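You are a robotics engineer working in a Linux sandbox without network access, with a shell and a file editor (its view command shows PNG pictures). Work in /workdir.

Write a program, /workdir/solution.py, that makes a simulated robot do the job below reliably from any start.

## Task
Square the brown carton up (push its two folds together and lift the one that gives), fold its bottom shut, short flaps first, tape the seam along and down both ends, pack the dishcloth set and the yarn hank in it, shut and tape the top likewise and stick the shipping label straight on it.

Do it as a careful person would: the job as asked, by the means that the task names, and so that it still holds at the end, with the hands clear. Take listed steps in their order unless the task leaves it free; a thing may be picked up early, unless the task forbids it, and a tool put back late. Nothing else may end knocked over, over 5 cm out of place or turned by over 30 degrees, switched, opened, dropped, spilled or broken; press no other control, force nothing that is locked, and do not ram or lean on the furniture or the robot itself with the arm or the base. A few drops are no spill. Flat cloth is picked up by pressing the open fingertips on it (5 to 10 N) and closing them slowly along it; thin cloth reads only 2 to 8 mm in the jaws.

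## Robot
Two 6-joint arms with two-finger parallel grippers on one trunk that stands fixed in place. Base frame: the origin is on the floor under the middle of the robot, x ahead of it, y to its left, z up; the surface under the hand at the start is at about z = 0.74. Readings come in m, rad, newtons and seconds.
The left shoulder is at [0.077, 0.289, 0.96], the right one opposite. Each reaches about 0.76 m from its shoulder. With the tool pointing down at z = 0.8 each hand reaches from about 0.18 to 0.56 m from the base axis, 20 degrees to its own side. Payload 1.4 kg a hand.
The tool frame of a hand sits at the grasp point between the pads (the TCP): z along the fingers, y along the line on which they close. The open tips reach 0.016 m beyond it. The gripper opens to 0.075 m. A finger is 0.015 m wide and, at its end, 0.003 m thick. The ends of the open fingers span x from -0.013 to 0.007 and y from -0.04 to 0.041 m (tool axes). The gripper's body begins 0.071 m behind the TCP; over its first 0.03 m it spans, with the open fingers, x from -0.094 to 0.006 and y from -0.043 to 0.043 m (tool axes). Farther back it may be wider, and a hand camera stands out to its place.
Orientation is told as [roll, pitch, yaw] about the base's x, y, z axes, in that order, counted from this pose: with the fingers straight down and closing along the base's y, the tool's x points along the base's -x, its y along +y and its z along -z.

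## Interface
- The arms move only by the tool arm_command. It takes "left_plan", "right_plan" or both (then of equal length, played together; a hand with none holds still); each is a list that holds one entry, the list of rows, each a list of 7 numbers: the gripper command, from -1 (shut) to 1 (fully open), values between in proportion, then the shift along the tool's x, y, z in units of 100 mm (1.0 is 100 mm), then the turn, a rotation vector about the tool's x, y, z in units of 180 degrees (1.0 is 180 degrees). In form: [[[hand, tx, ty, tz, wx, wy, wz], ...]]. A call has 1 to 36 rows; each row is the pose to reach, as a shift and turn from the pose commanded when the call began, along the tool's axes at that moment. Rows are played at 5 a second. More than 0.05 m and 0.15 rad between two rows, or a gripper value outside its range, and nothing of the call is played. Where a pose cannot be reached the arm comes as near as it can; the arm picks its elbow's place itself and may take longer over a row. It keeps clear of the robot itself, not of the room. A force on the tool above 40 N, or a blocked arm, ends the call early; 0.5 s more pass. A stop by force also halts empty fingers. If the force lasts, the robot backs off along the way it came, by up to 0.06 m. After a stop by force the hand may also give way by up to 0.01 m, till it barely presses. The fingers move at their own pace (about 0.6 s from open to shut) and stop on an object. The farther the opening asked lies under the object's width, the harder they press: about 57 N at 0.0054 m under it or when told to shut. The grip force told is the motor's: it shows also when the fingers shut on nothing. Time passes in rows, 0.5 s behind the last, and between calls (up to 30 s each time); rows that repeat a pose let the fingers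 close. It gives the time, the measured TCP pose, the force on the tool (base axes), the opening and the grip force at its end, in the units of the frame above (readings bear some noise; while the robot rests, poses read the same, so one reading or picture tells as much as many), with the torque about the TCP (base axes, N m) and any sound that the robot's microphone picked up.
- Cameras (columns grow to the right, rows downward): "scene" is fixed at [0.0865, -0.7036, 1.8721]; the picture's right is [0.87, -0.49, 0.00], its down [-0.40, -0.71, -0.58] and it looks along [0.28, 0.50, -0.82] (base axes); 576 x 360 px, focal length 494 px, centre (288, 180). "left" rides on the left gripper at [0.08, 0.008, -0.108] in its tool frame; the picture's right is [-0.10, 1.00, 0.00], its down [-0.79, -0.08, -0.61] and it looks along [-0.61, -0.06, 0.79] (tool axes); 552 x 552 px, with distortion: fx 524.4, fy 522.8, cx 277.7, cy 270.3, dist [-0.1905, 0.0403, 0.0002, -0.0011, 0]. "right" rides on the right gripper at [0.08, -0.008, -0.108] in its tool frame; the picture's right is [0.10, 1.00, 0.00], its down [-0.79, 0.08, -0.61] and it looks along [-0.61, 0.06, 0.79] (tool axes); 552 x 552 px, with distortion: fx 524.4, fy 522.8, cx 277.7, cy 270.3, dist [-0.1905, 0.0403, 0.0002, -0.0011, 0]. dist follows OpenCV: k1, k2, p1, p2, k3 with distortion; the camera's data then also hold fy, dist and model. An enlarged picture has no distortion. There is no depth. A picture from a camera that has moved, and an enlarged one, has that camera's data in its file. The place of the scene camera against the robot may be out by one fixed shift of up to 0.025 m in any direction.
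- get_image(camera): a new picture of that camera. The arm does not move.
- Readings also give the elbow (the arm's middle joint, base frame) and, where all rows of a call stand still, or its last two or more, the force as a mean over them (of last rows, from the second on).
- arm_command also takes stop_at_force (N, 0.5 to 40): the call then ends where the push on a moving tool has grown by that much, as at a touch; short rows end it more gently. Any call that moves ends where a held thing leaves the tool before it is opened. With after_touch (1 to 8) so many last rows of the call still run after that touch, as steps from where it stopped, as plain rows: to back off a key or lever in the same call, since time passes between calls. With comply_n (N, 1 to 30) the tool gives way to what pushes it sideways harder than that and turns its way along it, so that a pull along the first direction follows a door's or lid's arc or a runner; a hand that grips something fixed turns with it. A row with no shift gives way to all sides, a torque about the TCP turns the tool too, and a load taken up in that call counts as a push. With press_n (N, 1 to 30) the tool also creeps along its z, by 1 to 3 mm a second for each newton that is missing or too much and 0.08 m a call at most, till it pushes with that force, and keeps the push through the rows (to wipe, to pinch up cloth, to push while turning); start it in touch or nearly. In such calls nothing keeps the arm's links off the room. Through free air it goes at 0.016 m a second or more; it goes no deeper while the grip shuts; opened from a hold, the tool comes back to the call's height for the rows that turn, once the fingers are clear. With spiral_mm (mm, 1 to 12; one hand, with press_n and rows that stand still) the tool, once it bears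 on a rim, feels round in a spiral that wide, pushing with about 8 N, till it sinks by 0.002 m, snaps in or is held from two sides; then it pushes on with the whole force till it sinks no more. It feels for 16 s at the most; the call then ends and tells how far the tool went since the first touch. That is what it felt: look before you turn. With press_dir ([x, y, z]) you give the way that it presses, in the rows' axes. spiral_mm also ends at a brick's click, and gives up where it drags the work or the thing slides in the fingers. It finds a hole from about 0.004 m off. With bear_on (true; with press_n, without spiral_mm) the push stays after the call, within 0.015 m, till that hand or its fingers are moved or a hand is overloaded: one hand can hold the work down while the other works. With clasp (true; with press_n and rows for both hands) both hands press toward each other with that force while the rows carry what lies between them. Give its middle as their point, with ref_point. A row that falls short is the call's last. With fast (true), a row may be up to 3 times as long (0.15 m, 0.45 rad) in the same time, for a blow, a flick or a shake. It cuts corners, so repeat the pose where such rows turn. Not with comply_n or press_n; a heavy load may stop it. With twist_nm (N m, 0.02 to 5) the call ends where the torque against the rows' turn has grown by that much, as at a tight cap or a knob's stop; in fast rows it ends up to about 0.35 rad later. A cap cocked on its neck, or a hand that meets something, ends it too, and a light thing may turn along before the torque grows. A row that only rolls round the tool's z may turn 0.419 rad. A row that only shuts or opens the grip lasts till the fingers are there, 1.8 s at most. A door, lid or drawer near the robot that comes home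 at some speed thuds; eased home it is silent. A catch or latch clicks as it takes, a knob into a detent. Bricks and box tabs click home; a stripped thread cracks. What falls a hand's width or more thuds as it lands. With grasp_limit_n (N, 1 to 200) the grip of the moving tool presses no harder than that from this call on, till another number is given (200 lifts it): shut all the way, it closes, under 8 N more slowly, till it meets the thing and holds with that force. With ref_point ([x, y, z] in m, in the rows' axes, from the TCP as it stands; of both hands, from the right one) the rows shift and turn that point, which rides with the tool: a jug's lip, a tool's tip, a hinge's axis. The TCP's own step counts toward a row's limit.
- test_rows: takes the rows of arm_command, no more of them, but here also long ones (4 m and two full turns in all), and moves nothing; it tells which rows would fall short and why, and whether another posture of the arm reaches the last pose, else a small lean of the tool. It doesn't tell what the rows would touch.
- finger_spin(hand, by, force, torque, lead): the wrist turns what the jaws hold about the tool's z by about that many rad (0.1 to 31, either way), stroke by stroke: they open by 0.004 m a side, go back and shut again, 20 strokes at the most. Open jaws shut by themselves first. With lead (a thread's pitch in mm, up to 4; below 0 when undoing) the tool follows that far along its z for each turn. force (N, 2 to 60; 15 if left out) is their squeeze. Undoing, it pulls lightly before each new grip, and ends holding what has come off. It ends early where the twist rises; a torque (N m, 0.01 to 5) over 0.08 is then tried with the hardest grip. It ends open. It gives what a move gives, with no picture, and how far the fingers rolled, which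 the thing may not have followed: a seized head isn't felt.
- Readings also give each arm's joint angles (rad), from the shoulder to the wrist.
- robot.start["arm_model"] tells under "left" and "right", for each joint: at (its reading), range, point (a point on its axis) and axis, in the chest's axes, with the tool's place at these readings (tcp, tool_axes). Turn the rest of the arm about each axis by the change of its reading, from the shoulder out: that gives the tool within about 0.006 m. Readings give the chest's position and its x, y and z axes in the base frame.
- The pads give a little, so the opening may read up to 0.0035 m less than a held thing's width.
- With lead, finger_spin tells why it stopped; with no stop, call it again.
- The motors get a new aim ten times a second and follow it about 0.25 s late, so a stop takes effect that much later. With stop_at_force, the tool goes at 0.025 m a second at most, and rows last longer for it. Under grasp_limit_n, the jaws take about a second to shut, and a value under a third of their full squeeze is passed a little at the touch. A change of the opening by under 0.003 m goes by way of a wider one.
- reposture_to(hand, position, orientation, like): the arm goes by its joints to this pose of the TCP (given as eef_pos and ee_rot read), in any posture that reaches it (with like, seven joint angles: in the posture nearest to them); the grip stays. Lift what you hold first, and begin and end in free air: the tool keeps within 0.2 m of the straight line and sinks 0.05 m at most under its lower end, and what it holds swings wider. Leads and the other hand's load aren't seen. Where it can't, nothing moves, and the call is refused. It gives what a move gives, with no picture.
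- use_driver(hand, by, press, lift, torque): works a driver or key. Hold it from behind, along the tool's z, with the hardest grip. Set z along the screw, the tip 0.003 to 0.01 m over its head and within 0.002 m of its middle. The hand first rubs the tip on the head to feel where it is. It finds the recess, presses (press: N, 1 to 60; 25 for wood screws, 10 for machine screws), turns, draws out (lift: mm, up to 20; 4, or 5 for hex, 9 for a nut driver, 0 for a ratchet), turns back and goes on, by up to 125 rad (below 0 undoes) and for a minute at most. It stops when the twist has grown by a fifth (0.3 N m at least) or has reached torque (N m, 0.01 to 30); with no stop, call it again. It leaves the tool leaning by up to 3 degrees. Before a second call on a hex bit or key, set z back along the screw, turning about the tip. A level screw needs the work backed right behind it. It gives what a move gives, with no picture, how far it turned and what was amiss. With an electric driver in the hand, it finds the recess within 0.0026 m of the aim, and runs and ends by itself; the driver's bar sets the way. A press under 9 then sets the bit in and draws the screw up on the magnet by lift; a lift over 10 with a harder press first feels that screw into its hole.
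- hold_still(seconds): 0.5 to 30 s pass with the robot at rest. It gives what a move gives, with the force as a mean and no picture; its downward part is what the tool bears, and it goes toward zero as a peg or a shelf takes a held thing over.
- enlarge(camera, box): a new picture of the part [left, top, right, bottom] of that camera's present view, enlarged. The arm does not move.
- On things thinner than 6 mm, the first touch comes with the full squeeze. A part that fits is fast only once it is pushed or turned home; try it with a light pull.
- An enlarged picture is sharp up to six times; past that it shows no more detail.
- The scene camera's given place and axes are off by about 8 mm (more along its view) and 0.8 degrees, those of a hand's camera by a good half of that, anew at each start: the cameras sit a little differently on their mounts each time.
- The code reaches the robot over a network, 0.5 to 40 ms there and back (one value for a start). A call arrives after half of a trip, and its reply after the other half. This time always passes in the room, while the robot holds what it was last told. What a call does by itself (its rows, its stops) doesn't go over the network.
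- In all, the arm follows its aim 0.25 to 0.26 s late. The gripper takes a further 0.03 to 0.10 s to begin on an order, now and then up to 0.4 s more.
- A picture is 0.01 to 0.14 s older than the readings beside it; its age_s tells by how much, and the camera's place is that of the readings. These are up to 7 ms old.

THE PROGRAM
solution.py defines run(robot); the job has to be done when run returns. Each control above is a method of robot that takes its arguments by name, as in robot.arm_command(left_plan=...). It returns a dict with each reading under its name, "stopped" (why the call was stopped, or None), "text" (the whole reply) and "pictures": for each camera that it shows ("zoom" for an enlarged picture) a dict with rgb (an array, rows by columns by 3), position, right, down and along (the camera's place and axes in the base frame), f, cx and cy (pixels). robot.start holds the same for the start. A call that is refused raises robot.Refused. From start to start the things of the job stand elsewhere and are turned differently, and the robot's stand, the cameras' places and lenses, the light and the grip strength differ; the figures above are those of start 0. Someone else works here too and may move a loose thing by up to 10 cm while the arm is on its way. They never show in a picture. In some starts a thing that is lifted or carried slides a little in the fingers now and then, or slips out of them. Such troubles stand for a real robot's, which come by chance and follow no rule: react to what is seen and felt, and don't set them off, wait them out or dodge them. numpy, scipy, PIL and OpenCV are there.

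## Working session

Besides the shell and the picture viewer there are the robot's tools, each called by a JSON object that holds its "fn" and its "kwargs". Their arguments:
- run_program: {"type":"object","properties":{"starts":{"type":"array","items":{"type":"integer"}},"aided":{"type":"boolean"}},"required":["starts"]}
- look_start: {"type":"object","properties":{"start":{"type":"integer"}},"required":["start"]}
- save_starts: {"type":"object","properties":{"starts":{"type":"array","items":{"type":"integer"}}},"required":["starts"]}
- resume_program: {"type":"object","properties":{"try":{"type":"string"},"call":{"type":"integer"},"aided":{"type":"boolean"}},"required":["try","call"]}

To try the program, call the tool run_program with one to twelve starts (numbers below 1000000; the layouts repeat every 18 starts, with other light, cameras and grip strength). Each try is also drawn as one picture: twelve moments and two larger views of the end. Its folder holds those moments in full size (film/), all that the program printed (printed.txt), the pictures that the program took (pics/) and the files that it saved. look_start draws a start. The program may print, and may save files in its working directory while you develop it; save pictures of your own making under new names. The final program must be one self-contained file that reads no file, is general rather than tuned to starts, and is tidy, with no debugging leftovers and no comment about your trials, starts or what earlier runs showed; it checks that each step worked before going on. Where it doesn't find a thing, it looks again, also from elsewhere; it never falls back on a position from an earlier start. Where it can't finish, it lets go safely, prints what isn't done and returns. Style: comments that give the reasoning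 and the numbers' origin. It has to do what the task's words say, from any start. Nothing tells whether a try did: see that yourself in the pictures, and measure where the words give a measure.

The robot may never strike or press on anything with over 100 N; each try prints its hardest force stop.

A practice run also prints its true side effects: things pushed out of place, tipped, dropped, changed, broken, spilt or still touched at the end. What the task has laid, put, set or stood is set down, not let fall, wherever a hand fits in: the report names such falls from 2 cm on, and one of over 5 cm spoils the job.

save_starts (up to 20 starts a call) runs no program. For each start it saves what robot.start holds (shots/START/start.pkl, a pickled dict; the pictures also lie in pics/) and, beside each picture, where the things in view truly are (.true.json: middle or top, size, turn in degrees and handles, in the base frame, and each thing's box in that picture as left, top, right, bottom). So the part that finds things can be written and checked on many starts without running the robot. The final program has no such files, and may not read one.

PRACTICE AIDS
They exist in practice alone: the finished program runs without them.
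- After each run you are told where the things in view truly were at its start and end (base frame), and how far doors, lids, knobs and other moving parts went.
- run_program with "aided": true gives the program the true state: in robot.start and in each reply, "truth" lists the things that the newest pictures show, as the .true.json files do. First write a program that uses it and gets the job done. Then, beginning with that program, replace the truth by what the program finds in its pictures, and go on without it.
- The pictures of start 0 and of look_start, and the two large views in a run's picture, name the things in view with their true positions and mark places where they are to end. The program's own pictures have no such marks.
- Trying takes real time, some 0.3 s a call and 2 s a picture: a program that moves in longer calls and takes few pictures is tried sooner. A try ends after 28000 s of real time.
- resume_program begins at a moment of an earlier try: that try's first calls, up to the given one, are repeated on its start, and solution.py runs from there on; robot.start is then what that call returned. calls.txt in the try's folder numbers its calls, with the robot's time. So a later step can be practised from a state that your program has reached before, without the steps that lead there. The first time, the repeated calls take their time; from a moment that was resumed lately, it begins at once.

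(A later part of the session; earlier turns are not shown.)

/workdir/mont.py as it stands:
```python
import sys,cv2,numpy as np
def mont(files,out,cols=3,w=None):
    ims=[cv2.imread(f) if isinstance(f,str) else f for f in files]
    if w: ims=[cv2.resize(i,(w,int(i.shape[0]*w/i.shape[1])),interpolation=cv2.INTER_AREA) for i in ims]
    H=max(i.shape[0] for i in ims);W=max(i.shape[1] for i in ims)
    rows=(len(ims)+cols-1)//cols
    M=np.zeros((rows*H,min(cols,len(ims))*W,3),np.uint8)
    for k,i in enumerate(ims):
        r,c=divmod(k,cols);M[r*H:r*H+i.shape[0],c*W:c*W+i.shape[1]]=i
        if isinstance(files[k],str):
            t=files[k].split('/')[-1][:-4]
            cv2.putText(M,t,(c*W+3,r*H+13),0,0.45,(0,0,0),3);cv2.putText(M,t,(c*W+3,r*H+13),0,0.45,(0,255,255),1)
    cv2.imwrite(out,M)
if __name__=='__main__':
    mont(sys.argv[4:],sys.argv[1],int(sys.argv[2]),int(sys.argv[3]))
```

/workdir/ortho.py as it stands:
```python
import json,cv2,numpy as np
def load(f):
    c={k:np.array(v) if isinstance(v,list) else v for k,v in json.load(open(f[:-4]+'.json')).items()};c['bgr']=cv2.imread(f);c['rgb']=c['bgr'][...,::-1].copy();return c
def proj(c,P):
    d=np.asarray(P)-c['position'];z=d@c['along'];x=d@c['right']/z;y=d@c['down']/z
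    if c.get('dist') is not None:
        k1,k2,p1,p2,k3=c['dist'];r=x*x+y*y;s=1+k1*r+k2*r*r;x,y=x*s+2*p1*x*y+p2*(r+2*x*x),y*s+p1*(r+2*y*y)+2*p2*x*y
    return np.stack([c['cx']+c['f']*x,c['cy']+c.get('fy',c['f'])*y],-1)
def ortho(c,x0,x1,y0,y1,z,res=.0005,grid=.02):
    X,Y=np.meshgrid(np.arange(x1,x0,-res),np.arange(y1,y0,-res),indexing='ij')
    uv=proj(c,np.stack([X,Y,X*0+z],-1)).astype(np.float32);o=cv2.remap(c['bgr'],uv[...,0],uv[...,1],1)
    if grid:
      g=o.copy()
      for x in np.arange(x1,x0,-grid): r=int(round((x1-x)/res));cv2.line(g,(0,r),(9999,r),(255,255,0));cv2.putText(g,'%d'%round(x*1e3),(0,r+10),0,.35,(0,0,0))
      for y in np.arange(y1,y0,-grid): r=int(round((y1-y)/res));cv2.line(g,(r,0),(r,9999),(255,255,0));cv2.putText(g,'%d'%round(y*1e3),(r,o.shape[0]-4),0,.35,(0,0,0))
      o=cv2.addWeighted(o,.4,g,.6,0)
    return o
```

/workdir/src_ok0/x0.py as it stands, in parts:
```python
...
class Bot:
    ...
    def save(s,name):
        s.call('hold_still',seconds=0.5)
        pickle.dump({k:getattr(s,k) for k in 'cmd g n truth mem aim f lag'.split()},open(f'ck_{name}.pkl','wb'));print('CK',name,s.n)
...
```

```bash
cd /workdir && cat src/2_arms.py
```

```text
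# -------------------------------------------------------------------- motion

ROWS_PER_SECOND, ROWS_PER_CALL = 5, 36
ROW_SHIFT, ROW_TURN = 0.047, 0.14  # just inside what one row may do
AIR = 0.03  # kept round a travelling arm: it covers sag and cut corners
# The beam under the arms, as far out as test_rows keeps the hands from it.
BEAM = Block(at(), (-0.3, -0.5, TABLE), (0.16, 0.5, 0.9))


def each(value_of):
    return {hand: value_of(hand) for hand in SIDE}


@dataclass
class Load:
    """What a hand holds, in the tool's axes."""
    name: str = ""
    balls: tuple = ()
    weight: float = 0.0
    middle: tuple = (0.0, 0.0, 0.0)
    contact: tuple = (0.0, 0.0, 0.0)  # where the hand's push acts


class Arms:
    """Moves the arms. They are soft, so a push is had by commanding each
    joint as far beyond its aim as the torque for that push deflects it."""

    def __init__(self, robot):
        self.robot, self.reply = robot, robot.start
        self.zero = {hand: np.zeros(6) for hand in SIDE}  # joints at reading 0
        self.shift = dict.fromkeys(SIDE, at())  # of the mounts, from the model's
        self.sense = {hand: np.zeros(6) for hand in SIDE}  # their last way
        self.torque = {hand: np.zeros(6) for hand in SIDE}
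        self.push = {hand: np.zeros(3) for hand in SIDE}
        self.aim, self.sent = each(self.pose), each(self.reading)
        self.home = each(self.joints)
        self.unsure = set(SIDE)  # hands whose commanded pose is only guessed
        self.idle = set(SIDE)  # hands that may be sent out of the other's way
        self.jaws = {hand: WIDE for hand in SIDE}
        self.load = {hand: Load() for hand in SIDE}
        self.heard = ""
        self.chance = np.random.default_rng(0)
        # The obstacles by name. The robot's own are its mast and the arms' mounts.
        self.room = {
            "table": [Block(at(), (-1, -2, 0), (2, 2, TABLE))],
            "robot": [Block(at(), (-0.3, -0.08, 0), (0.0, 0.08, 2))]
            + [Block(at(*mount(hand)), (-0.05, -0.05, -0.1), (0.05, 0.05, 0.0))
               for hand in SIDE]}

    # ---- readings

    def reading(self, hand):
        roll, pitch, yaw = np.degrees(self.reply[hand + "_ee_rot"])
        return (at(*self.reply[hand + "_eef_pos"])
                @ rz(yaw) @ ry(pitch) @ rx(roll) @ DOWN)

    def unread(self, hand, joints):
        """How far the joints truly are beyond their readings."""
        sag = np.r_[0, SAG * np.sin(np.cumsum(joints[1:4])), 0, 0]
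        return (self.zero[hand] + sag - FLEX * self.torque[hand]
                - PLAY * self.sense[hand])

    def corrected(self, hand, reading):
        joints = joints_of(hand, reading)[0]
        return self.shift[hand] @ tool_of(hand, joints + self.unread(hand, joints))

    def pose(self, hand):
        return self.corrected(hand, self.reading(hand))

    def solve(self, hand, poses):
        """As joints_of, for the arm as it has been calibrated."""
        return joints_of(hand, inverse(self.shift[hand]) @ poses, self.zero[hand])

    def nearest(self, hand, pose):
        """A pose within the joints' ranges. Where need be, it keeps the fingers'
        place and gives up some of their direction."""
        low = LOWEST + np.maximum(self.zero[hand], 0) + 0.02
        high = HIGHEST + np.minimum(self.zero[hand], 0) - 0.02
        for _ in range(8):
            joints, spare = self.solve(hand, pose)
            if spare > 0.015:
                break
            near = tool_of(hand, np.clip(joints, low, high))
            pose = at(*(pose - near)[:3, 3]) @ near
        return pose

    def adjust(self, hand, zero, shift):
        joints = self.solve(hand, self.aim[hand])[0]
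        self.zero[hand] = self.zero[hand] + zero
        self.shift[hand] = self.shift[hand] @ shift
        self.aim[hand] = self.shift[hand] @ tool_of(hand, joints + zero)

    def tips(self, hand, frame=at()):
        """Where the fingers' ends are, in a frame."""
        return apply(inverse(frame) @ self.pose(hand), TIP)

    def opening(self, hand):
        return self.reply[hand + "_gripper_width"]

    def joints(self, hand):
        return joints_of(hand, self.aim[hand])[0]

    # ---- straight moves

    def move(self, paths=None, push=None, jaws=None, speed=0.12, dwell=0.0):
        """Take hands along poses (as many for one as for the other) while
        their pushes change to the given ones. A hand that moves and is given
        no push ends with none."""
        paths, push, jaws = dict(paths or {}), dict(push or {}), jaws or {}
        self.jaws.update(jaws)
        for hand in {*push, *jaws} - set(paths):
            paths[hand] = self.aim[hand]
            push.setdefault(hand, self.push[hand])
        self.idle -= set(paths)
        count = max(np.size(path) // 16 for path in paths.values())
        stops = {hand: zip(np.broadcast_to(path, (count, 4, 4)).copy(),
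                           np.zeros((count, 3)) + push.get(hand, 0.0))
                 for hand, path in paths.items()}
        rows = [{hand: (self.aim[hand], self.push[hand]) for hand in paths}]
        for _ in range(count):
            goal = {hand: next(stops[hand]) for hand in paths}
            rows += self._subdivide(rows[-1], goal, speed)
        rows += rows[-1:] * round(dwell * ROWS_PER_SECOND)
        commands = [{hand: self._command(hand, *row[hand]) for hand in paths}
                    for row in rows[1:]]
        self._run(commands)

    def _run(self, commands, jolts=1, cuts=6):
        """Play commands. A call also ends at a row that the robot cuts short to
        keep clear of itself, and when a chattering fingertip trips the force
        limit for an instant; a few times, the rest is played all the same."""
        rows = [{hand: self.sent[hand] for hand in commands[0]}]
        for goal in commands:
            last = rows[-1]
            steps = 1 + int(max(
                max(apart(last[h], goal[h]) / ROW_SHIFT,
                    length(turn_between(last[h], goal[h])) / ROW_TURN) for h in goal))
            rows += [{h: blend(last[h], goal[h], (i + 1) / steps) for h in goal}
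                     for i in range(steps)]
        played = self._play(rows[1:1 + ROWS_PER_CALL])
        stopped, rest = self.reply["stopped"], rows[1 + played:]
        # A stop also takes the push from a hand that was holding the work.
        holding = any(self.push[hand].any() for hand in SIDE if hand not in rows[0])
        if stopped and jolts and "force" in stopped and not holding:
            self._run(rows[played:], jolts - 1, cuts)
        elif stopped or rest and not cuts:
            for hand in SIDE if stopped else rows[0]:
                self.aim[hand], self.push[hand] = self.pose(hand), np.zeros(3)
            raise Setback(stopped or "the robot is in its own way")
        elif rest:
            self._run(rest, jolts, cuts - (played < ROWS_PER_CALL))

    def lower(self, hand, depth):
        """Go down, by a depth at most, till something holds the hand up."""
        for _ in range(round(depth / 0.008)):
            before = self.pose(hand)[2, 3]
            self.move({hand: at(z=-0.008) @ self.aim[hand]})
            if self.pose(hand)[2, 3] > max(self.aim[hand][2, 3] + 0.005, before - 0.003):
                return True
        return False

    def back_off(self, hand):
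        """Stop pushing, let go of what is only pinched, and draw back."""
        empty = not self.load[hand].name
        self.move(push={hand: 0.0}, dwell=0.4,
                  jaws={hand: max(self.jaws[hand], 0.015)} if empty else None)
        way = [at(z=0.3 * back) @ self.aim[hand] @ at(z=-back) for back in np.r_[0:0.06:7j]]
        clear = self.gaps(hand, joints_of(hand, way)[0]).min(1) >= min(
            self.gaps(hand, self.joints(hand)).min(), 0.01)
        self.move({hand: way[np.flatnonzero(clear & (self.solve(hand, way)[1] > 0)).max(initial=0)]},
                  speed=0.05)

    def shut(self, hand, force):
        """Shut a hand on something, pressing no harder than a force."""
        self.jaws[hand] = 0
        self._play([{hand: self.sent[hand]}] * 7, grasp_limit_n=force)

    @staticmethod
    def _subdivide(start, goal, speed):
        """Rows that keep to the speed, to 0.12 rad and to 3 N a row."""
        ends = {hand: start[hand] + goal[hand] for hand in goal}
        steps = 1 + int(max(
            max(apart(a, b) * ROWS_PER_SECOND / speed,
                length(turn_between(a, b)) / 0.12, length(g - f) / 3)
            for a, f, b, g in ends.values()))
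        return [{hand: (blend(a, b, share), f + share * (g - f))
                 for hand, (a, f, b, g) in ends.items()}
                for share in np.arange(1, steps + 1) / steps]

    def _command(self, hand, pose, push):
        """The pose to command so that the hand gets to `pose` and pushes."""
        pose = self.nearest(hand, pose)
        (before, joints), load = self.solve(hand, [self.aim[hand], pose])[0], self.load[hand]
        moved = (joints - before) / TRAIL
        self.sense[hand] = np.clip(self.sense[hand] + 1.5 * moved, -1, 1)
        self.aim[hand], self.push[hand] = pose, push
        self.torque[hand] = (torques(hand, joints, load.contact, push)
                             + torques(hand, joints, load.middle, (0, 0, load.weight)))
        joints = (joints - self.unread(hand, joints) + TRAIL * self.sense[hand]
                  + self.torque[hand] / STIFFNESS)
        return tool_of(hand, np.clip(joints, LOWEST + 0.003, HIGHEST - 0.003))

    def _play(self, commands, **options):
        """One call of arm_command; returns the number of rows that it began."""
        plans = {}
        for hand in commands[0]:
            start, grip = self.sent[hand], 2 * self.jaws[hand] / WIDE - 1
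            plans[hand + "_plan"] = [[
                np.r_[grip, 10 * (inverse(start) @ row[hand])[:3, 3],
                      turn_between(start, row[hand]) / np.pi].tolist()
                for row in commands]]
        self.reply = self.robot.arm_command(**plans, **options)
        self.heard += str(self.reply.get("heard", ""))
        text = self.reply["text"]
        ended = re.search(r"stopped in row (\d+)|as the arm can: row (\d+)", text)
        played = min(int(ended[ended.lastindex]), len(commands)) if ended else len(commands)
        for hand, last in commands[played - 1].items():
            before = commands[played - 2][hand] if played > 1 else self.sent[hand]
            short = re.search(hand + r" hand out of reach.*short by (\S+) m and (\S+) rad", text)
            if short:
                step = apart(before, last) + 0.2 * length(turn_between(before, last))
                missing = float(short[1]) + 0.2 * float(short[2])
                last = blend(last, before, missing / max(step, missing, 1e-6))
                self.unsure.add(hand)
            self.sent[hand] = last
        if self.reply["stopped"]:
            self.sent, self.unsure = each(self.reading), set(SIDE)
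        return played

    def _anchor(self, hand):
        """Rows count from the commanded pose, which no reading tells. Only
        reposture_to sets it outright, so it is sent where the hand is."""
        pose, reading = self.pose(hand), self.reading(hand)
        try:
            self.reply = self.robot.reposture_to(
                hand=hand, position=list(self.reply[hand + "_eef_pos"]),
                orientation=list(self.reply[hand + "_ee_rot"]),
                like=list(self.reply[hand + "_joint angles"]))
        except self.robot.Refused:
            return
        self.aim[hand], self.sent[hand] = pose, reading
        self.unsure.discard(hand)

    # ---- keeping clear

    def bulk(self, hand, joints=None, opening=None):
        """The balls of an arm, then those of its fingers and its load, for one
        posture or many."""
        frames = links(hand, self.joints(hand) if joints is None else joints)
        opening = self.jaws[hand] if opening is None else opening
        held = [*PALM_BALLS, *finger_balls(opening), *self.load[hand].balls]
        parts = UPPER_ARM_BALLS, FOREARM_BALLS, WRIST_BALLS, held
        return np.concatenate(list(map(place_balls, frames, parts)), -2)

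    def gaps(self, hand, joints, opening=None, touching=()):
        """The air between an arm and each obstacle. Its fingers and its load
        do not count against what they are meant to be touching, and the other
        arm does not count at all if it is named as "arm" there."""
        balls = self.bulk(hand, joints, opening)
        gaps = [block.gap(balls[..., :ARM_BALLS if name in touching else None, :])
                for name, blocks in self.room.items() for block in blocks]
        # The robot goes by its readings when it keeps clear of itself.
        read = self.bulk(hand, joints - self.zero[hand], opening)
        gaps.append(BEAM.gap(read - np.r_[self.shift[hand][:3, 3], 0]))
        if "arm" not in touching:
            gaps.append(gap_between(balls, self.bulk(OTHER[hand])))
        return np.stack(gaps, -1)

    def ease(self, hand, poses, opening=None, touching=()):
        """How easily an arm takes all of these poses: 1 with 0.3 rad in every
        joint and 0.03 m of air to spare, below 0 if it cannot take them."""
        joints = joints_of(hand, poses)[0]
        ease = min(self.solve(hand, poses)[1].min() / 0.3, 1)
        if ease < -1:
            return ease - 10
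        if OTHER[hand] in self.idle:
            touching = (*touching, "arm")
        return min(ease, self.gaps(hand, joints, opening, touching).min() / AIR)

    def choose(self, hand, options, poses_of, opening=None, touching=(),
               cost=lambda *option: 0.0):
        """The option (a tuple) whose poses come easiest, less their cost. The
        last fifth of the ease counts five times."""
        def merit(option):
            ease = self.ease(hand, poses_of(*option), opening, touching)
            return ease + 4 * min(ease - 0.2, 0) - cost(*option)
        return max(options, key=merit)

    def travel(self, hand, pose, opening=None):
        """Go to a pose through free air, by the joints and round obstacles."""
        if hand in self.unsure:
            self._anchor(hand)
        opening = self.jaws[hand] if opening is None else opening
        goal, other = joints_of(hand, self.nearest(hand, pose))[0], OTHER[hand]
        if other in self.idle:
            balls = self.bulk(hand, goal)
            self.park(other, lambda bulk: 10 * max(0.1 - gap_between(balls, bulk), 0))
        route = self._route(hand, goal, max(opening, self.jaws[hand]))
        self.move({hand: tool_of(hand, route)}, jaws={hand: opening}, speed=0.22)

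    def park(self, hand, nuisance):
        """Leave an arm idle, and draw it in if its bulk is then less of a nuisance."""
        now = self.joints(hand)

        def cost(joints):
            tight = self.gaps(hand, joints).min() < AIR / 2
            return nuisance(self.bulk(hand, joints)) + tight + 0.005 * length(joints - now)

        best = min([now] + [np.array([swing, *bent, np.pi / 2, now[5]])
                            for swing in np.arange(-1.2, 0.7, 0.3) for bent in DRAWN_IN], key=cost)
        idle, self.idle = self.idle | {hand}, set()
        if best is not now:
            self.travel(hand, tool_of(hand, best))
        self.idle = idle

    def _route(self, hand, goal, opening):
        """The straight way if it is clear; else a detour, found by moving two
        waypoints about at random and keeping what improves it."""
        start = self.joints(hand)
        air = np.minimum(self.gaps(hand, np.array([start, goal]), opening), AIR)
        stride = np.array([0.08, 0.08, 0.08, 0.11, 0.11, 0.11])  # rad a row

        def rate(waypoints):
            stops = [start, *waypoints, goal]
            route = np.vstack([
                np.linspace(a, b, 2 + int(length((b - a) / stride)))[1:]
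                for a, b in zip(stops, stops[1:])])
            # Where it is tight at an end, the air asked for grows from there.
            grown = 0.004 * np.arange(len(route))[:, None]
            asked = np.minimum(air[0] + grown, air[1] + grown[::-1])
            lack = np.minimum(asked, AIR) - self.gaps(hand, route, opening)
            lack = max(lack.max() - 0.002, 0)
            way = length(np.diff(stops, axis=0) / stride).sum()
            return 5000 * lack + way, lack, route

        _, lack, route = rate([])
        if not lack:
            return route
        waypoints = np.linspace(start, goal, 4)[1:3]
        best, chance = rate(waypoints), self.chance
        for count in range(600):
            if count > 150 and not best[1]:
                break
            change = chance.normal(size=(chance.integers(1, 3), 6))
            change *= chance.choice([0.1, 0.3, 0.6]) * (chance.random(6) < 0.6)
            trial = np.clip(waypoints + change, ROAM_LOW, ROAM_HIGH)
            rated = rate(trial)
            if rated[0] < best[0]:
                best, waypoints = rated, trial
        return best[2]


# Detours stay in front of the robot, the only part of the room that is seen.
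ROAM_LOW = np.array([-1.3, -0.6, 0.5, -1.45, 0.15, -2.0])
ROAM_HIGH = np.array([1.3, 1.4, 2.8, 1.45, 3.0, 2.0])
DRAWN_IN = (0.0, 1.5, 1.3), (-0.45, 1.8, 1.4), (-0.45, 1.2, 1.3)  # shoulder, elbow, wrist
```

```bash
cd /workdir && R=runs/067_start31; sed -n '358,362p;528p' $R/calls.txt | cut -c1-400; ls $R | grep -E 'dbg_3(3|4|5|6).*jpg' ; ls $R/film | head -20; rm -f v/a.png; python3 mont.py v/a.png 3 520 $R/dbg_330*.jpg $R/dbg_334*.jpg $R/dbg_338*.jpg $R/dbg_355*.jpg $R/dbg_359*.jpg $R/dbg_352*.jpg; grep -n "stopped" $R/out.txt | cut -c1-900 | sed -n '2,3p'
```

```text
358 723.2 s arm_command
359 723.2 s get_image
360 729.0 s arm_command
361 730.2 s arm_command
362 732.0 s arm_command
528 1117.3 s arm_command
dbg_330_find_yarn.jpg
dbg_332_find_yarn.jpg
dbg_334_find_yarn.jpg
dbg_338_find_yarn.jpg
dbg_351_find_yarn.jpg
dbg_352_find_yarn.jpg
dbg_353_carton.jpg
dbg_355_find_yarn.jpg
dbg_359_inhand.jpg
dbg_367_inhand.jpg
00_0s.png
01_34s.png
02_89s.png
03_128s.png
04_176s.png
05_302s.png
06_420s.png
07_646s.png
08_762s.png
09_890s.png
10_1110s.png
11_1271s.png
167:[341] SETBACK pack:2340>take_item:1408 stopped in row 4 (left hand): the held thing left the tool; the commanded pose is now the measured one T fw[.508,.051,.792]-86 t90 wall 90 b[90,90,90,90] t[0,-,-1,-]
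179:[360] !! attempt:2191>pack:2341>set_down:1459>travel:569>_run:410 stopped stopped in row 18 (left hand): the arm was blocked; the commanded pose is now the measured one
```

View /workdir/v/a.png

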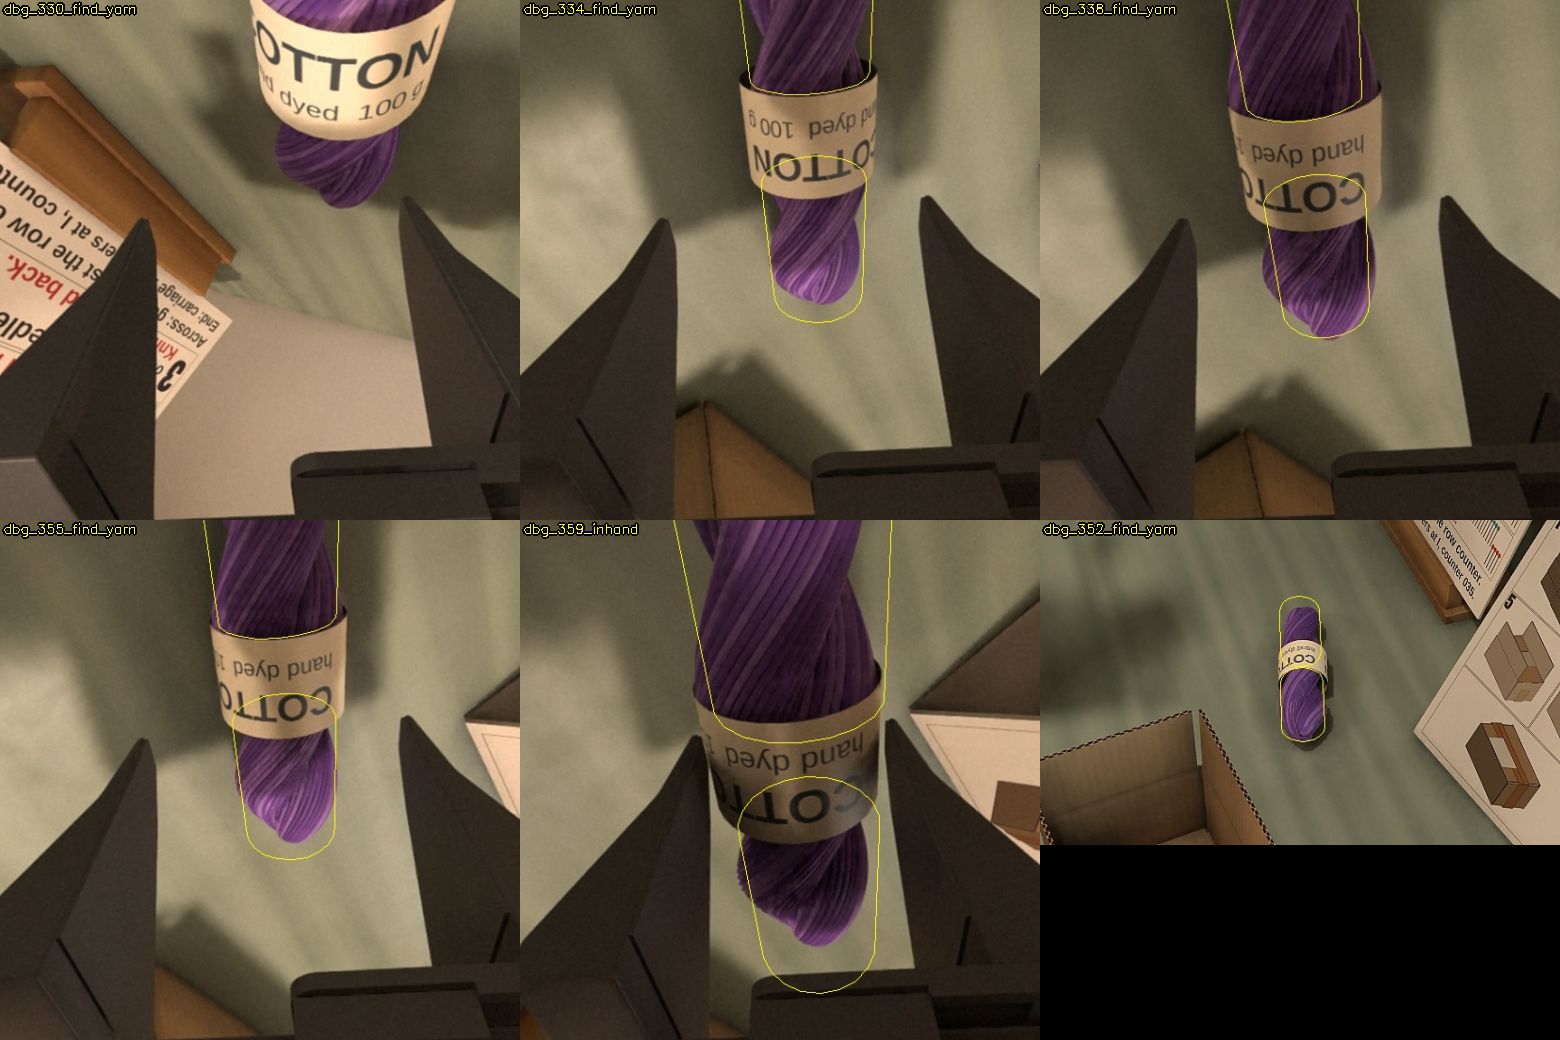

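```bash
cd /workdir && cat > solution.py <<'EOF'
from PIL import Image
def run(robot):
    print(robot.start["text"][:1200])
    Image.fromarray(robot.get_image(camera="scene")["pictures"]["scene"]["rgb"]).save("s.png")
    Image.fromarray(robot.get_image(camera="left")["pictures"]["left"]["rgb"]).save("l.png")
EOF
```

```text
(no output)
```

{"fn": "resume_program", "kwargs": {"try": "067_start31", "call": 360}}

```text
start 31: the program ran to its end; ended at 729 s after 2 calls; force stops 0; side effects: order hank is still touched; picture: runs/068_start31/film.png
truly, at the start (base frame, m): brown carton middle [0.51, 0.138, 0.742], turned -80.0 degrees; dishcloth set middle [0.47, 0.448, 0.765], turned -109.0 degrees; brown carton inside top [0.466, 0.13, 0.818], turned -80.0 degrees; yarn hank middle [0.689, 0.369, 0.766], turned -112.0 degrees; shipping label middle [0.699, -0.285, 0.815], turned -94.0 degrees; brown carton left bottom flap middle [0.42, 0.158, 0.748], turned to 0.0 degrees (shut 90.0, open 0.0); brown carton front bottom flap middle [0.423, 0.123, 0.742], turned to 0.0 degrees (shut 90.0, open 0.0); brown carton back bottom flap middle [0.449, -0.025, 0.751], turned to 0.0 degrees (shut 90.0, open 0.0); brown carton left wall middle [0.504, 0.173, 0.748], turned to 2.0 degrees (shut 90.0, open 0.0); brown carton right bottom flap middle [0.458, -0.059, 0.744], turned to -0.0 degrees (shut 90.0, open 0.0); brown carton back wall middle [0.536, -0.01, 0.751], turned to 178.0 degrees (shut 90.0, open 0.0); brown carton left top flap middle [0.588, 0.187, 0.748], turned to 0.0 degrees (shut 90.0, open 0.0); brown carton front top flap middle [0.598, 0.153, 0.742], turned to 0.0 degrees (shut 90.0, open 0.0); brown carton back top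 flap middle [0.624, 0.006, 0.751], turned to 0.0 degrees (shut 90.0, open 0.0)
truly, at the end (base frame, m): brown carton middle [0.509, 0.053, 0.792], turned -86.0 degrees; dishcloth set middle [0.4, 0.036, 0.772], turned 94.0 degrees; yarn hank middle [0.432, 0.315, 0.79], turned -90.0 degrees; shipping label middle [0.699, -0.285, 0.815], turned -94.0 degrees; brown carton left wall middle [0.424, 0.159, 0.792], turned to 89.9 degrees (shut 90.0, open 0.0); brown carton left top flap middle [0.424, 0.159, 0.877], turned to 0.0 degrees (shut 90.0, open 0.0); brown carton left bottom flap middle [0.427, 0.121, 0.746], turned to 89.8 degrees (shut 90.0, open 0.0); brown carton front bottom flap middle [0.471, 0.05, 0.742], turned to 90.1 degrees (shut 90.0, open 0.0); brown carton back bottom flap middle [0.394, 0.044, 0.742], turned to 90.0 degrees (shut 90.0, open 0.0); brown carton front top flap middle [0.51, 0.054, 0.881], turned to -1.4 degrees (shut 90.0, open 0.0); brown carton back wall middle [0.356, 0.041, 0.792], turned to 90.1 degrees (shut 90.0, open 0.0); brown carton back top flap middle [0.356, 0.041, 0.881], turned to -0.4 degrees (shut 90.0, open 0.0); red tape gun middle [0.542, -0.326, 0.769], turned -96.0 degrees; brown carton right wall middle [0.441, -0.064, 0.792], turned to 89.9 degrees (shut 90.0, open 0.0); brown carton right top flap middle [0.442, -0.064, 0.877], turned to 0.0 degrees (shut 90.0, open 0.0)
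truly, parts that move: brown carton left bottom flap turns from 90 (shut) to 0 (open) degrees: 0 at the start, 0 to 113.8 on the way, 89.8 at the end; brown carton front bottom flap turns from 90 (shut) to 0 (open) degrees: 0 at the start, 0 to 90.3 on the way, 90.1 at the end; brown carton back bottom flap turns from 90 (shut) to 0 (open) degrees: 0 at the start, 0 to 90.3 on the way, 90 at the end; brown carton left wall turns from 90 (shut) to 0 (open) degrees: 2 at the start, 2 to 135 on the way, 89.9 at the end; brown carton right bottom flap turns from 90 (shut) to 0 (open) degrees: -0 at the start, -0 to 111.3 on the way, 89.8 at the end; brown carton back wall turns from 90 (shut) to 0 (open) degrees: 178 at the start, 45 to 178 on the way, 90.1 at the end; brown carton left top flap turns from 90 (shut) to 0 (open) degrees: 0 at the start, 0 to 0 on the way, 0 at the end; brown carton front top flap turns from 90 (shut) to 0 (open) degrees: 0 at the start, -2.9 to 3.5 on the way, -1.4 at the end
t: 729.0
left_eef_pos: [0.4717, 0.3088, 0.8287]
left_ee_rot: [0.199, 0.061, -1.579]
left_force: [-1.9, -0.5, -0.4]
left_moment: [0.02, 0.01, 0.02]
left_gripper_width: 0.0546
left_grip_force: 12.1
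left_joint angles: [0.117, 0.515, 0.0, 1.831, 0.606, 1.653, -1.475]
left_elbow: [0.2093, 0.2819, 1.1901]
right_eef_pos: [0.3679, -0.4442, 1.0701]
right_ee_rot: [-0.341, -0.114, 1.061]
right_force: [0.0, -0.3, -0.4]
right_moment: [0.01, 0.0, -0.05]
right_gripper_width: 0.0597
right_grip_force: 0.1
right_joint angles: [-0.335, 0.007, 0.0, 1.497, 1.283, 1.524, -1.368]
right_elbow: [0.0809, -0.307, 1.2238]
left joints allow a turn about the tool's z of: [0.524, -3.665]
chest position: [-0.0001, 0.0, 0.96]
chest axes: [[1.0, 0.0, 0.0], [0.0, 1.0, 0.0], [0.0, 0.0, 1.0]]
stops so far: 1
stopped in row 18 (left hand): the arm was blocked; the commanded pose is now the measured one
```

```bash
cd /workdir && cat src/5_bench.py; cat lib.py | head -40
```

```text
# ------------------------------------------------------ what is on the table

def same_marks(places, looks, other_places, other_looks):
    """Which marks of one picture show in another, and their places there."""
    if min(len(places), len(other_places)) > 20:
        pairs = np.array([(best.queryIdx, best.trainIdx) for best, second
                          in cv2.BFMatcher().knnMatch(looks, other_looks, 2)
                          if best.distance < 0.75 * second.distance])
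        if len(pairs) > 20:
            pairs = pairs[np.unique(pairs[:, 1], return_index=True)[1]]  # one to one
        if len(pairs) > 20:
            marks, found = pairs[:, 0], other_places[pairs[:, 1]]
            agree = cv2.findHomography(places[marks, 1:], found[:, 1:], cv2.RANSAC,
                                       0.0015)[1].ravel() > 0
            if agree.sum() > 20 and found[agree, 1:].std(0).min() > 0.015:
                return marks[agree], found[agree]
    return (), ()


def calibration(sights, touches, mounts, home):
    """The joints' zeros, the arms' shifts and the cameras' nudges with which
    the rays meet best and the fingertips touch the flat carton at its height.
    A sight is a camera, its pose as believed, the numbers of the marks seen,
    and the rays toward them in its axes; the first is the scene camera's.
    In their posture at the start (home), the hands are within 5 mm or so."""
    cameras, poses, marks, rays = zip(*sights)
    shot = np.repeat(np.arange(len(sights)), list(map(len, marks)))
    cameras, poses = np.array(cameras), np.array(poses)
    marks, rays = np.concatenate(marks), np.vstack(rays)
    shared = np.bincount(marks)[marks] > 3
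    shot, rays = shot[shared], (rays / length(rays)[:, None])[shared, :, None]
    marks = np.unique(marks[shared], return_inverse=True)[1]
    by_mark = np.eye(marks.max() + 1)[marks].T
    joints = {hand: joints_of(hand, poses[cameras == hand] @ inverse(mounts[hand]))[0]
              for hand in SIDE}

    touches = {hand: joints_of(hand, touches[hand])[0] for hand in SIDE}

    def unpack(x):
        """The unknowns count in their usual sizes (m and rad). The last ones
        are what is left unexplained in the joints at each picture."""
        x = x.reshape(-1, 6)
        zero = x[:2] * (0.015, 0.015, 0.015, 0.04, 0.04, 0.02)
        shift = [at(*0.02 * three) for three in x[2].reshape(2, 3)]
        askew = [nudged(*six.reshape(2, 3) * [[size], [0.012]])
                 for six, size in zip(x[3:6], (0.004, 0.004, 0.02))]
        return [dict(zip((*SIDE, "scene"), part)) for part in (zero, shift, askew)], 0.0015 * x[5:]

    def misses(x):
        (zero, shift, askew), jitter = unpack(x)
        true, gaps = poses @ askew["scene"], []
        for hand in SIDE:
            tools = tool_of(hand, joints[hand] + zero[hand] + jitter[cameras == hand])
            true[cameras == hand] = shift[hand] @ tools @ mounts[hand] @ askew[hand]
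            touch, start = shift[hand] @ tool_of(hand, [touches[hand], home[hand]] + zero[hand])
            gaps += [apply(touch, TIP)[2] - TABLE - FLAT_HIGH,
                     *(start - tool_of(hand, home[hand]))[:3, 3] / 5]
        ways, origins = true[shot, :3, :3] @ rays, true[shot, :3, 3:]
        across = np.eye(3) - ways * ways.transpose(0, 2, 1)
        meetings = np.linalg.solve(np.tensordot(by_mark, across, 1),
                                   np.tensordot(by_mark, across @ origins, 1))
        toward = meetings[marks] - origins
        angles = across @ toward / (ways * toward).sum(1, keepdims=True)
        return np.r_[1000 * angles.ravel(), 1000 * np.array(gaps), x]  # mrad and mm

    start = np.zeros(6 * (5 + len(sights)))
    best = least_squares(misses, start, max_nfev=5, x_scale=20)
    dbg('calcost', best.cost, abs(best.fun).max(), best.fun[-len(start) - 8:-len(start)])  # dev
    if abs(best.fun).max() > 8:
        raise Setback("the calibration did not add up")
    return unpack(best.x)[0]


class Bench:
    """Finds the things, and keeps the arms' list of obstacles up to date."""

    def __init__(self, robot, arms):
        self.robot, self.arms = robot, arms
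        given = {camera: given_pose(picture)
                 for camera, picture in robot.start["pictures"].items()}
        self.mounts = {hand: inverse(arms.reading(hand)) @ given[hand] for hand in SIDE}
        self.mounts["scene"] = given["scene"]
        self.askew = dict.fromkeys(self.mounts, at())  # cameras on their mounts
        self.scene = View(robot.start["pictures"]["scene"], given["scene"], None)
        self.tint = dict.fromkeys(self.mounts, self.scene.tint)
        self.place = {}
        self.shape = THINGS[FLAT].looks[0][1]  # the carton's, as it was last seen
        self.bare = self.near_edge = None
        self._wall_in(-0.6, 0.55)

    def _wall_in(self, right, left):
        """Beyond the table that has been seen there may be a wall."""
        self.arms.room["walls"] = [Block(at(), (-1, left, 0), (2, 2, 2)),
                                   Block(at(), (-1, -2, 0), (2, right, 2))]

    def note(self, name, frame):
        self.place[name] = frame
        self.arms.room[name] = [Block(frame, *box) for box in THINGS[name].blocks]

    # ---- pictures

    def _view(self, camera, picture):
        carrier, mounted = given_pose(picture), self.mounts[camera]
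        if camera in SIDE:
            tool = self.arms.corrected(camera, carrier @ inverse(mounted))
            pose = tool @ mounted @ self.askew[camera]
        else:
            pose = mounted @ self.askew[camera] @ inverse(mounted) @ carrier
        view = View(picture, pose, self.tint[camera])
        self.tint[camera] = view.tint
        return view

    def look(self, camera):
        picture = self.robot.get_image(camera=camera)["pictures"][camera]
        return self._view(camera, picture)

    def zoom(self, point, span):
        """The scene camera's picture of a span round a point, with the robot
        marked as hiding what is behind it."""
        rows, columns = self.scene.size
        full = np.array([columns, rows]) / 2
        half = full * min(span * self.scene.scale(point) / rows, 1)
        middle = np.clip(self.scene.pixels(point), half, 2 * full - half)
        box = np.r_[middle - half, middle + half].astype(int).tolist()
        picture = self.robot.enlarge(camera="scene", box=box)["pictures"]["zoom"]
        view = self._view("scene", picture)
        view.open -= view.outline(at(-0.015), [BEAM.points(2)])
        for hand in SIDE:
            view.hide(self.arms.bulk(hand))
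        return view

    def hidden(self, balls, points):
        """The share of some points that balls hide from the scene camera."""
        rays = points - self.scene.origin
        rays /= length(rays)[:, None]
        centres = balls[:, :3] - self.scene.origin
        beside = length(centres)[:, None] ** 2 - (centres @ rays.T) ** 2
        return (beside < (balls[:, 3:] + 0.015) ** 2).any(0).mean()

    def stand_back(self, points, hands=SIDE):
        """Draw in those arms that hide any of these points."""
        for hand in hands:
            self.arms.park(hand, partial(self.hidden, points=points))

    def peer(self, hand, point):
        """A hand's picture of a point, as nearly from above as it can get."""
        def pose(lean, spin, distance):
            tool = tool_at(*point, heading=bearing(hand, point), lean=lean,
                           spin=spin)
            # The camera is at (0.08, 0, -0.108) and looks along (-0.61, 0, 0.79).
            return tool @ at(0.61 * distance - 0.08, 0, 0.108 - 0.79 * distance)
        options = product((0, 15, 30, 45), (0, 45, -45), (0.3, 0.35, 0.4))
        best = self.arms.choose(hand, options, pose, WIDE,
                                cost=lambda lean, spin, far: abs(spin) / 400 - far)
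        self.arms.travel(hand, pose(*best), WIDE)
        return self.look(hand)

    # ---- finding

    def locate(self, name, hands=SIDE):
        """Find a thing anywhere on the table: with the scene camera if it
        shows there, else with the camera of the hand on its side."""
        side = SIDE[THINGS[name].hand]
        middle = np.array([0.45, 0.0 if name == FLAT else 0.3 * side, TABLE])
        self.stand_back(Block(at(*middle), (-0.3, -0.3, 0), (0.3, 0.3, 0.05)).points(7), hands)
        frame = self.zoom(middle, 0.8).find(name, middle, 0.4)
        if frame is not None and name != FLAT:
            self.stand_back(Block(frame, (-0.12, -0.12, 0), (0.12, 0.12, 0.05)).points(5), hands)
            frame = self.zoom(frame[:3, 3], 0.35).find(name, frame[:3, 3], 0.1)
        spots = list(middle + corners((-0.1, 0.1), side * np.r_[0, 0.15, -0.2], (0,)))
        while frame is None and spots:
            spot = spots.pop(0)
            frame = self.peer(THINGS[name].hand, spot).find(name, spot, 0.2)
        if frame is None:
            raise Setback(f"the {name} was not found")
        self.note(name, frame)

    def find_again(self, name):
        """Look for a thing round its last place first, with one arm only."""
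        hand, point = THINGS[name].hand, self.arms.room[name][-1].points(2).mean(0)
        frame = self.peer(hand, point).find(name, self.place[name][:3, 3], 0.14)
        if frame is None:
            self.locate(name, [hand])
        else:
            self.note(name, frame)

    @property
    def carton(self):
        return self.place[FLAT]

    def note_carton(self, frame, shape):
        points = np.vstack(shape)
        self.place[FLAT], self.shape = frame, shape
        self.arms.room[FLAT] = [Block(frame, points.min(0), points.max(0))]

    def carton_view(self, hands=SIDE):
        """The scene camera's picture of the carton, past arms drawn in."""
        points = self.arms.room[FLAT][0].points(4)
        self.stand_back(points, hands)
        view = self.zoom(points.mean(0), 0.5)
        # What shows inside of it may be table or packed things: that is left out.
        solid = cv2.morphologyEx(np.uint8(view.colour("board") > 0.5), cv2.MORPH_CLOSE, disc(3))
        view.open[binary_fill_holes(solid) > solid] = 0
        return view

    def _fit_carton(self, view, shapes, angles=()):
        """Lay the best of some shapes (functions of angles, by name) on the
        carton's picture; returns the overlap, the frame, its name and angles."""
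        board, fits = view.colour("board"), []
        # The later guesses are for a carton that has been moved.
        for x, y in ((0, 0), (0.07, 0), (-0.07, 0), (0, 0.07), (0, -0.07)):
            for name, shape_of in shapes.items():
                frame, bent = view.fit(self.carton @ at(x, y), lambda *a: [shape_of(*a)],
                                       [board], angles)
                # Where the picture hardly tells them apart, the noted shape wins.
                noted = np.array_equal(np.vstack(shape_of(*angles)), np.vstack(self.shape))
                overlap = view.overlap(frame, shape_of(*bent), board) - 0.025 * (not noted)
                fits.append((overlap, frame, name, bent))
            best = max(fits, key=lambda fit: fit[0])
            if best[0] > 0.92:
                break
        dbg('carton', xy(best[1]), *best[2:], 'iou', *['%.3f' % f[0] for f in fits], true()); snap('carton', view, (best[1], shapes[best[2]](*best[3])))  # dev
        return best

    def see_carton(self, *angles, **shapes):
        """Measure where the carton is, in the shape that was last noted or in
        the best of some others; returns that shape's name and its angles."""
        shapes = shapes or {"noted": self.shape.copy}
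        overlap, frame, name, bent = self._fit_carton(self.carton_view(), shapes, angles)
        if overlap < 0.8:
            raise Setback("the carton does not look as it should")
        self.note_carton(frame, shapes[name](*bent))
        return name, *bent

    def confirm_carton(self):
        """Look past the hands, which are about to touch the carton, whether it
        has been moved while they were on their way."""
        view = self.carton_view(hands=())
        overlap = view.overlap(self.carton, self.shape, view.colour("board"))
        dbg('confirm %.2f' % overlap, 'seen %.2f' % view.judge(self.carton, self.shape, view.open)[0])  # dev
        if overlap < 0.88 and view.judge(self.carton, self.shape, view.open)[0] > 0.45:
            better, frame, *_ = self._fit_carton(view, {"noted": self.shape.copy})
            if better > max(overlap + 0.06, 0.85) and apart(frame, self.carton) > 0.012:
                raise Setback("the carton has been moved")

    def survey(self):
        """Find everything roughly, calibrate, and find everything exactly."""
        self.arms.room["not yet seen"] = [Block(at(), (-1, -2, 0), (2, 2, TABLE + LABEL_HIGH))]
        self.locate(FLAT)
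        self._map_table()
        self._calibrate()
        for name in THINGS:
            self.locate(name)
        # The scene camera may not see the left end, where the items are set aside.
        self._map_table(self.peer(LEFT, np.array([0.42, 0.45, TABLE])))
        del self.arms.room["not yet seen"]

    # ---- calibration

    def _viewpoints(self, hand, point, count=10):
        """Postures, as unlike as can be, in which a hand's camera faces a point."""
        arms = self.arms
        joints = arms.chance.uniform(ROAM_LOW, ROAM_HIGH, (60000, 6))
        cameras = tool_of(hand, joints) @ self.mounts[hand]
        rays = point - cameras[:, :3, 3]
        far = length(rays)
        joints = joints[((rays * cameras[:, :3, 2]).sum(1) > 0.96 * far) & (far < 0.55)
                        & (rays[:, 0] > 0.7 * far) & (cameras[:, 2, 3] < TABLE + 0.35)]
        joints = joints[arms.gaps(hand, joints, WIDE).min(1) > 0.045]
        chosen = [arms.joints(hand)]
        for _ in range(count):
            unlike = length((joints[:, None] - chosen) / joints.std(0)).min(1)
            chosen.append(joints[unlike.argmax()])
        return tool_of(hand, np.array(sorted(chosen[1:], key=lambda q: q[5])))

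    def _touch(self, hand):
        """A hand's pose with its fingertips on the flat carton's upper wall."""
        def poses(y, lean):
            point = apply(self.carton, (0, y, FLAT_HIGH))
            pose = tips_at(*point, heading=bearing(hand, point), lean=lean)
            return [pose, at(z=0.1) @ pose, at(z=-0.04) @ pose]

        arms, options = self.arms, product((-0.08, -0.14, -0.2), range(5, 50, 5))
        pose = poses(*max(options, key=lambda option: min(
            arms.solve(hand, poses(*option))[1].min(), 0.3) - option[1] / 300))[0]
        arms.travel(hand, at(z=0.1) @ pose, 0)
        arms.move({hand: at(z=0.025) @ pose})
        if not arms.lower(hand, 0.07):
            raise Setback("the fingers did not meet the flat carton")
        touch = arms.pose(hand)
        arms.move({hand: at(z=0.1) @ pose})
        return touch

    def _calibrate(self):
        """Each joint reads up to 4 degrees wrong and each camera sits askew,
        which adds up to 0.03 m at the fingers. So all cameras look at the
        leaflet's print, and those errors are chosen so that the rays toward
        each printed mark meet."""
        arms, sheet = self.arms, self.arms.room["leaflet"][0].frame
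        middle = apply(sheet, (0, 0, 0.14))
        self.stand_back(apply(sheet, corners((0,), np.r_[-0.2:0.2:5j], np.r_[0:0.3:4j])))
        quarters = apply(sheet, corners((0,), (-0.1, 0.1), (0.07, 0.21)))
        places, looks = map(np.vstack, zip(*[self.zoom(quarter, 0.22).marks(sheet)
                                             for quarter in quarters]))
        sights = [("scene", self.scene.pose, np.arange(len(places)), places)]
        touches = {}
        for hand in SIDE:
            parked = arms.aim[hand]
            for pose in self._viewpoints(hand, middle):
                arms.travel(hand, pose, WIDE)
                arms.move({hand: pose})  # lets the arm come to rest
                view = self.look(hand)
                sights.append((hand, view.pose, *same_marks(places, looks, *view.marks(sheet))))
            touches[hand] = self._touch(hand)
            arms.travel(hand, parked, WIDE)
        pickle.dump((sights, sheet, self.mounts, touches, arms.home), open('cal.pkl', 'wb')); dbg('marks', [len(s[2]) for s in sights])  # dev
        sights = [(camera, pose, marks, apply(inverse(pose) @ sheet, places))
                  for camera, pose, marks, places in sights if len(marks)]
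        if any(sum(sight[0] == hand for sight in sights) < 6 for hand in SIDE):
            raise Setback("the hands' cameras did not see the leaflet")
        zero, shift, askew = calibration(
            sights, touches, {hand: self.mounts[hand] @ self.askew[hand] for hand in SIDE},
            arms.home)
        for hand in SIDE:
            arms.adjust(hand, zero[hand], shift[hand])
        self.askew = {camera: self.askew[camera] @ askew[camera] for camera in askew}
        dbg('cal', *[(1000 * z).round() for z in zero.values()], *[(1000 * a[:3, 3]).round() for a in (*shift.values(), *askew.values())])  # dev

    # ---- the table

    def _map_table(self, *views):
        """Find the bare table, its edges, and the leaflet that leans back
        from behind the carton, with a pattern card to its left."""
        self.stand_back(corners(np.r_[0.15:0.75:7j], np.r_[-0.5:0.6:12j], (TABLE,)))
        self.scene = self.look("scene")
        xs, ys = np.arange(0.1, 1.0, 0.01), np.arange(-0.9, 0.9, 0.01)
        grid = corners(xs, ys, (TABLE,)).reshape(len(xs), len(ys), 3)
        bare = np.zeros(grid.shape[:2], np.uint8)
        for view in (self.scene, *views):
            table = view.colour("table") + view.colour("purple")  # the yarn may hide its foot
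            for name, frame in self.place.items():
                boxes = [corners(*zip(np.subtract(low, 0.012), np.add(high, 0.012)))
                         for low, high in THINGS[name].blocks]
                table = np.maximum(table, view.outline(frame, boxes))
            bare |= view.sample(table, grid) > 0.5
            snap('table', view)  # dev
        for way in (cv2.MORPH_CLOSE, cv2.MORPH_OPEN):
            bare = cv2.morphologyEx(bare, way, disc(2))
        self.bare = grid[bare > 0]
        self.near_edge = np.percentile(xs[bare.argmax(0)][bare.any(0)], 30)
        spanned = ys[bare.sum(0) > 8]
        self._wall_in(spanned.min(initial=-0.72), spanned.max(initial=0.55))
        x, y, _ = apply(self.place[FLAT], (0, -BROAD / 2, 0))
        behind = abs(ys - y) < 0.13
        foot = xs[((bare == 0) & (xs > x)[:, None]).argmax(0)][behind]
        slope = np.clip(np.median(foot[10:] - foot[:-10]) / 0.1, -0.4, 0.4)
        x = np.median(foot - slope * (ys[behind] - y))
        leaflet = on_table(x, y, -np.degrees(np.arctan(slope))) @ ry(29)
        self.arms.room["leaflet"] = [
            Block(leaflet, (0, -0.26, 0), (0.2, 0.26, 0.31)),
            Block(on_table(x + 0.02, y) @ ry(15), (0, 0.26, 0), (0.2, 0.62, 0.3))]
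        dbg('edge', self.near_edge, 'leaflet', xy(leaflet), 'walls', spanned.min(), spanned.max())  # dev


"""dev: import the program's parts"""
import glob,json,pickle,os,sys
os.chdir('/workdir')
exec(''.join(open(f).read() for f in sorted(glob.glob('src/[0-9]_*.py'))))
from ortho import load
from mont import mont
np.set_printoptions(precision=3,suppress=True,linewidth=200)
def view(f,off=0,tint=None):
    p=load(f);v=View(p,np.zeros(3)+off,tint);v.bgr=p['bgr']
    if 'dist' in p:
        K=np.diag([p['f'],p['fy'],1.]);K[:2,2]=v.centre;v.bgr=cv2.undistort(v.bgr,K,p['dist'])
    return v
def draw(v,frame,shape,col=(0,255,255)):
    for p in shape: cv2.polylines(v.bgr,[cv2.convexHull(np.int32(np.clip(v.pixels(apply(frame,p)),-9999,9999)))],True,col,1)
def xy(f): return None if f is None else (round(float(f[0,3]),3),round(float(f[1,3]),3),round(float(yaw_of(f)),1))
def truth0(n):
    T={}
    for k in('scene','left','right'):
        for t in json.load(open(f'shots/{n}/pics/000_{k}.true.json'))['things']:T[t['name']]=t
    return T
def true_frame(T,thing):
    k={'carton':'brown carton','tape gun':'red tape gun','label':'shipping label'}.get(thing.name,thing.name)
    if k not in T: return None
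    t=T[k]
    if thing.name=='tape gun': return on_table(*t['handles'][0][:2],t['yaw'])
    return on_table(*t['centre'][:2],t['yaw']+(90 if thing.name in('carton','label') else 0))
def pview(f):
    d=pickle.load(open(f,'rb'));p=d['args'][0];v=View(*d['args']);v.open=np.float32(d['open']);v.bgr=p['rgb'][...,::-1].copy();v.d=d
    if 'dist' in p:
        K=np.diag([p['f'],p['fy'],1.]);K[:2,2]=v.centre;v.bgr=cv2.undistort(v.bgr,K,np.array(p['dist'],float))
    v.rgb=v.bgr[...,::-1].copy();return v
def dbg(*a,**k): pass
snap=true=dbg
def loadck(f):
    import zlib,base64,io
    class U(pickle.Unpickler):
        def persistent_load(s,k): return None if k=='robot' else globals()[k]
    n,i,blob=pickle.loads(zlib.decompress(base64.b64decode(open(f).read())));job=U(io.BytesIO(blob)).load()
    L=pickle.load(open(os.path.dirname(f)+'/log.pkl','rb'));job.arms.reply=[r for m,_,_,r in L if m<=n and 'left_eef_pos' in r][-1];job.n=n
    return job
```

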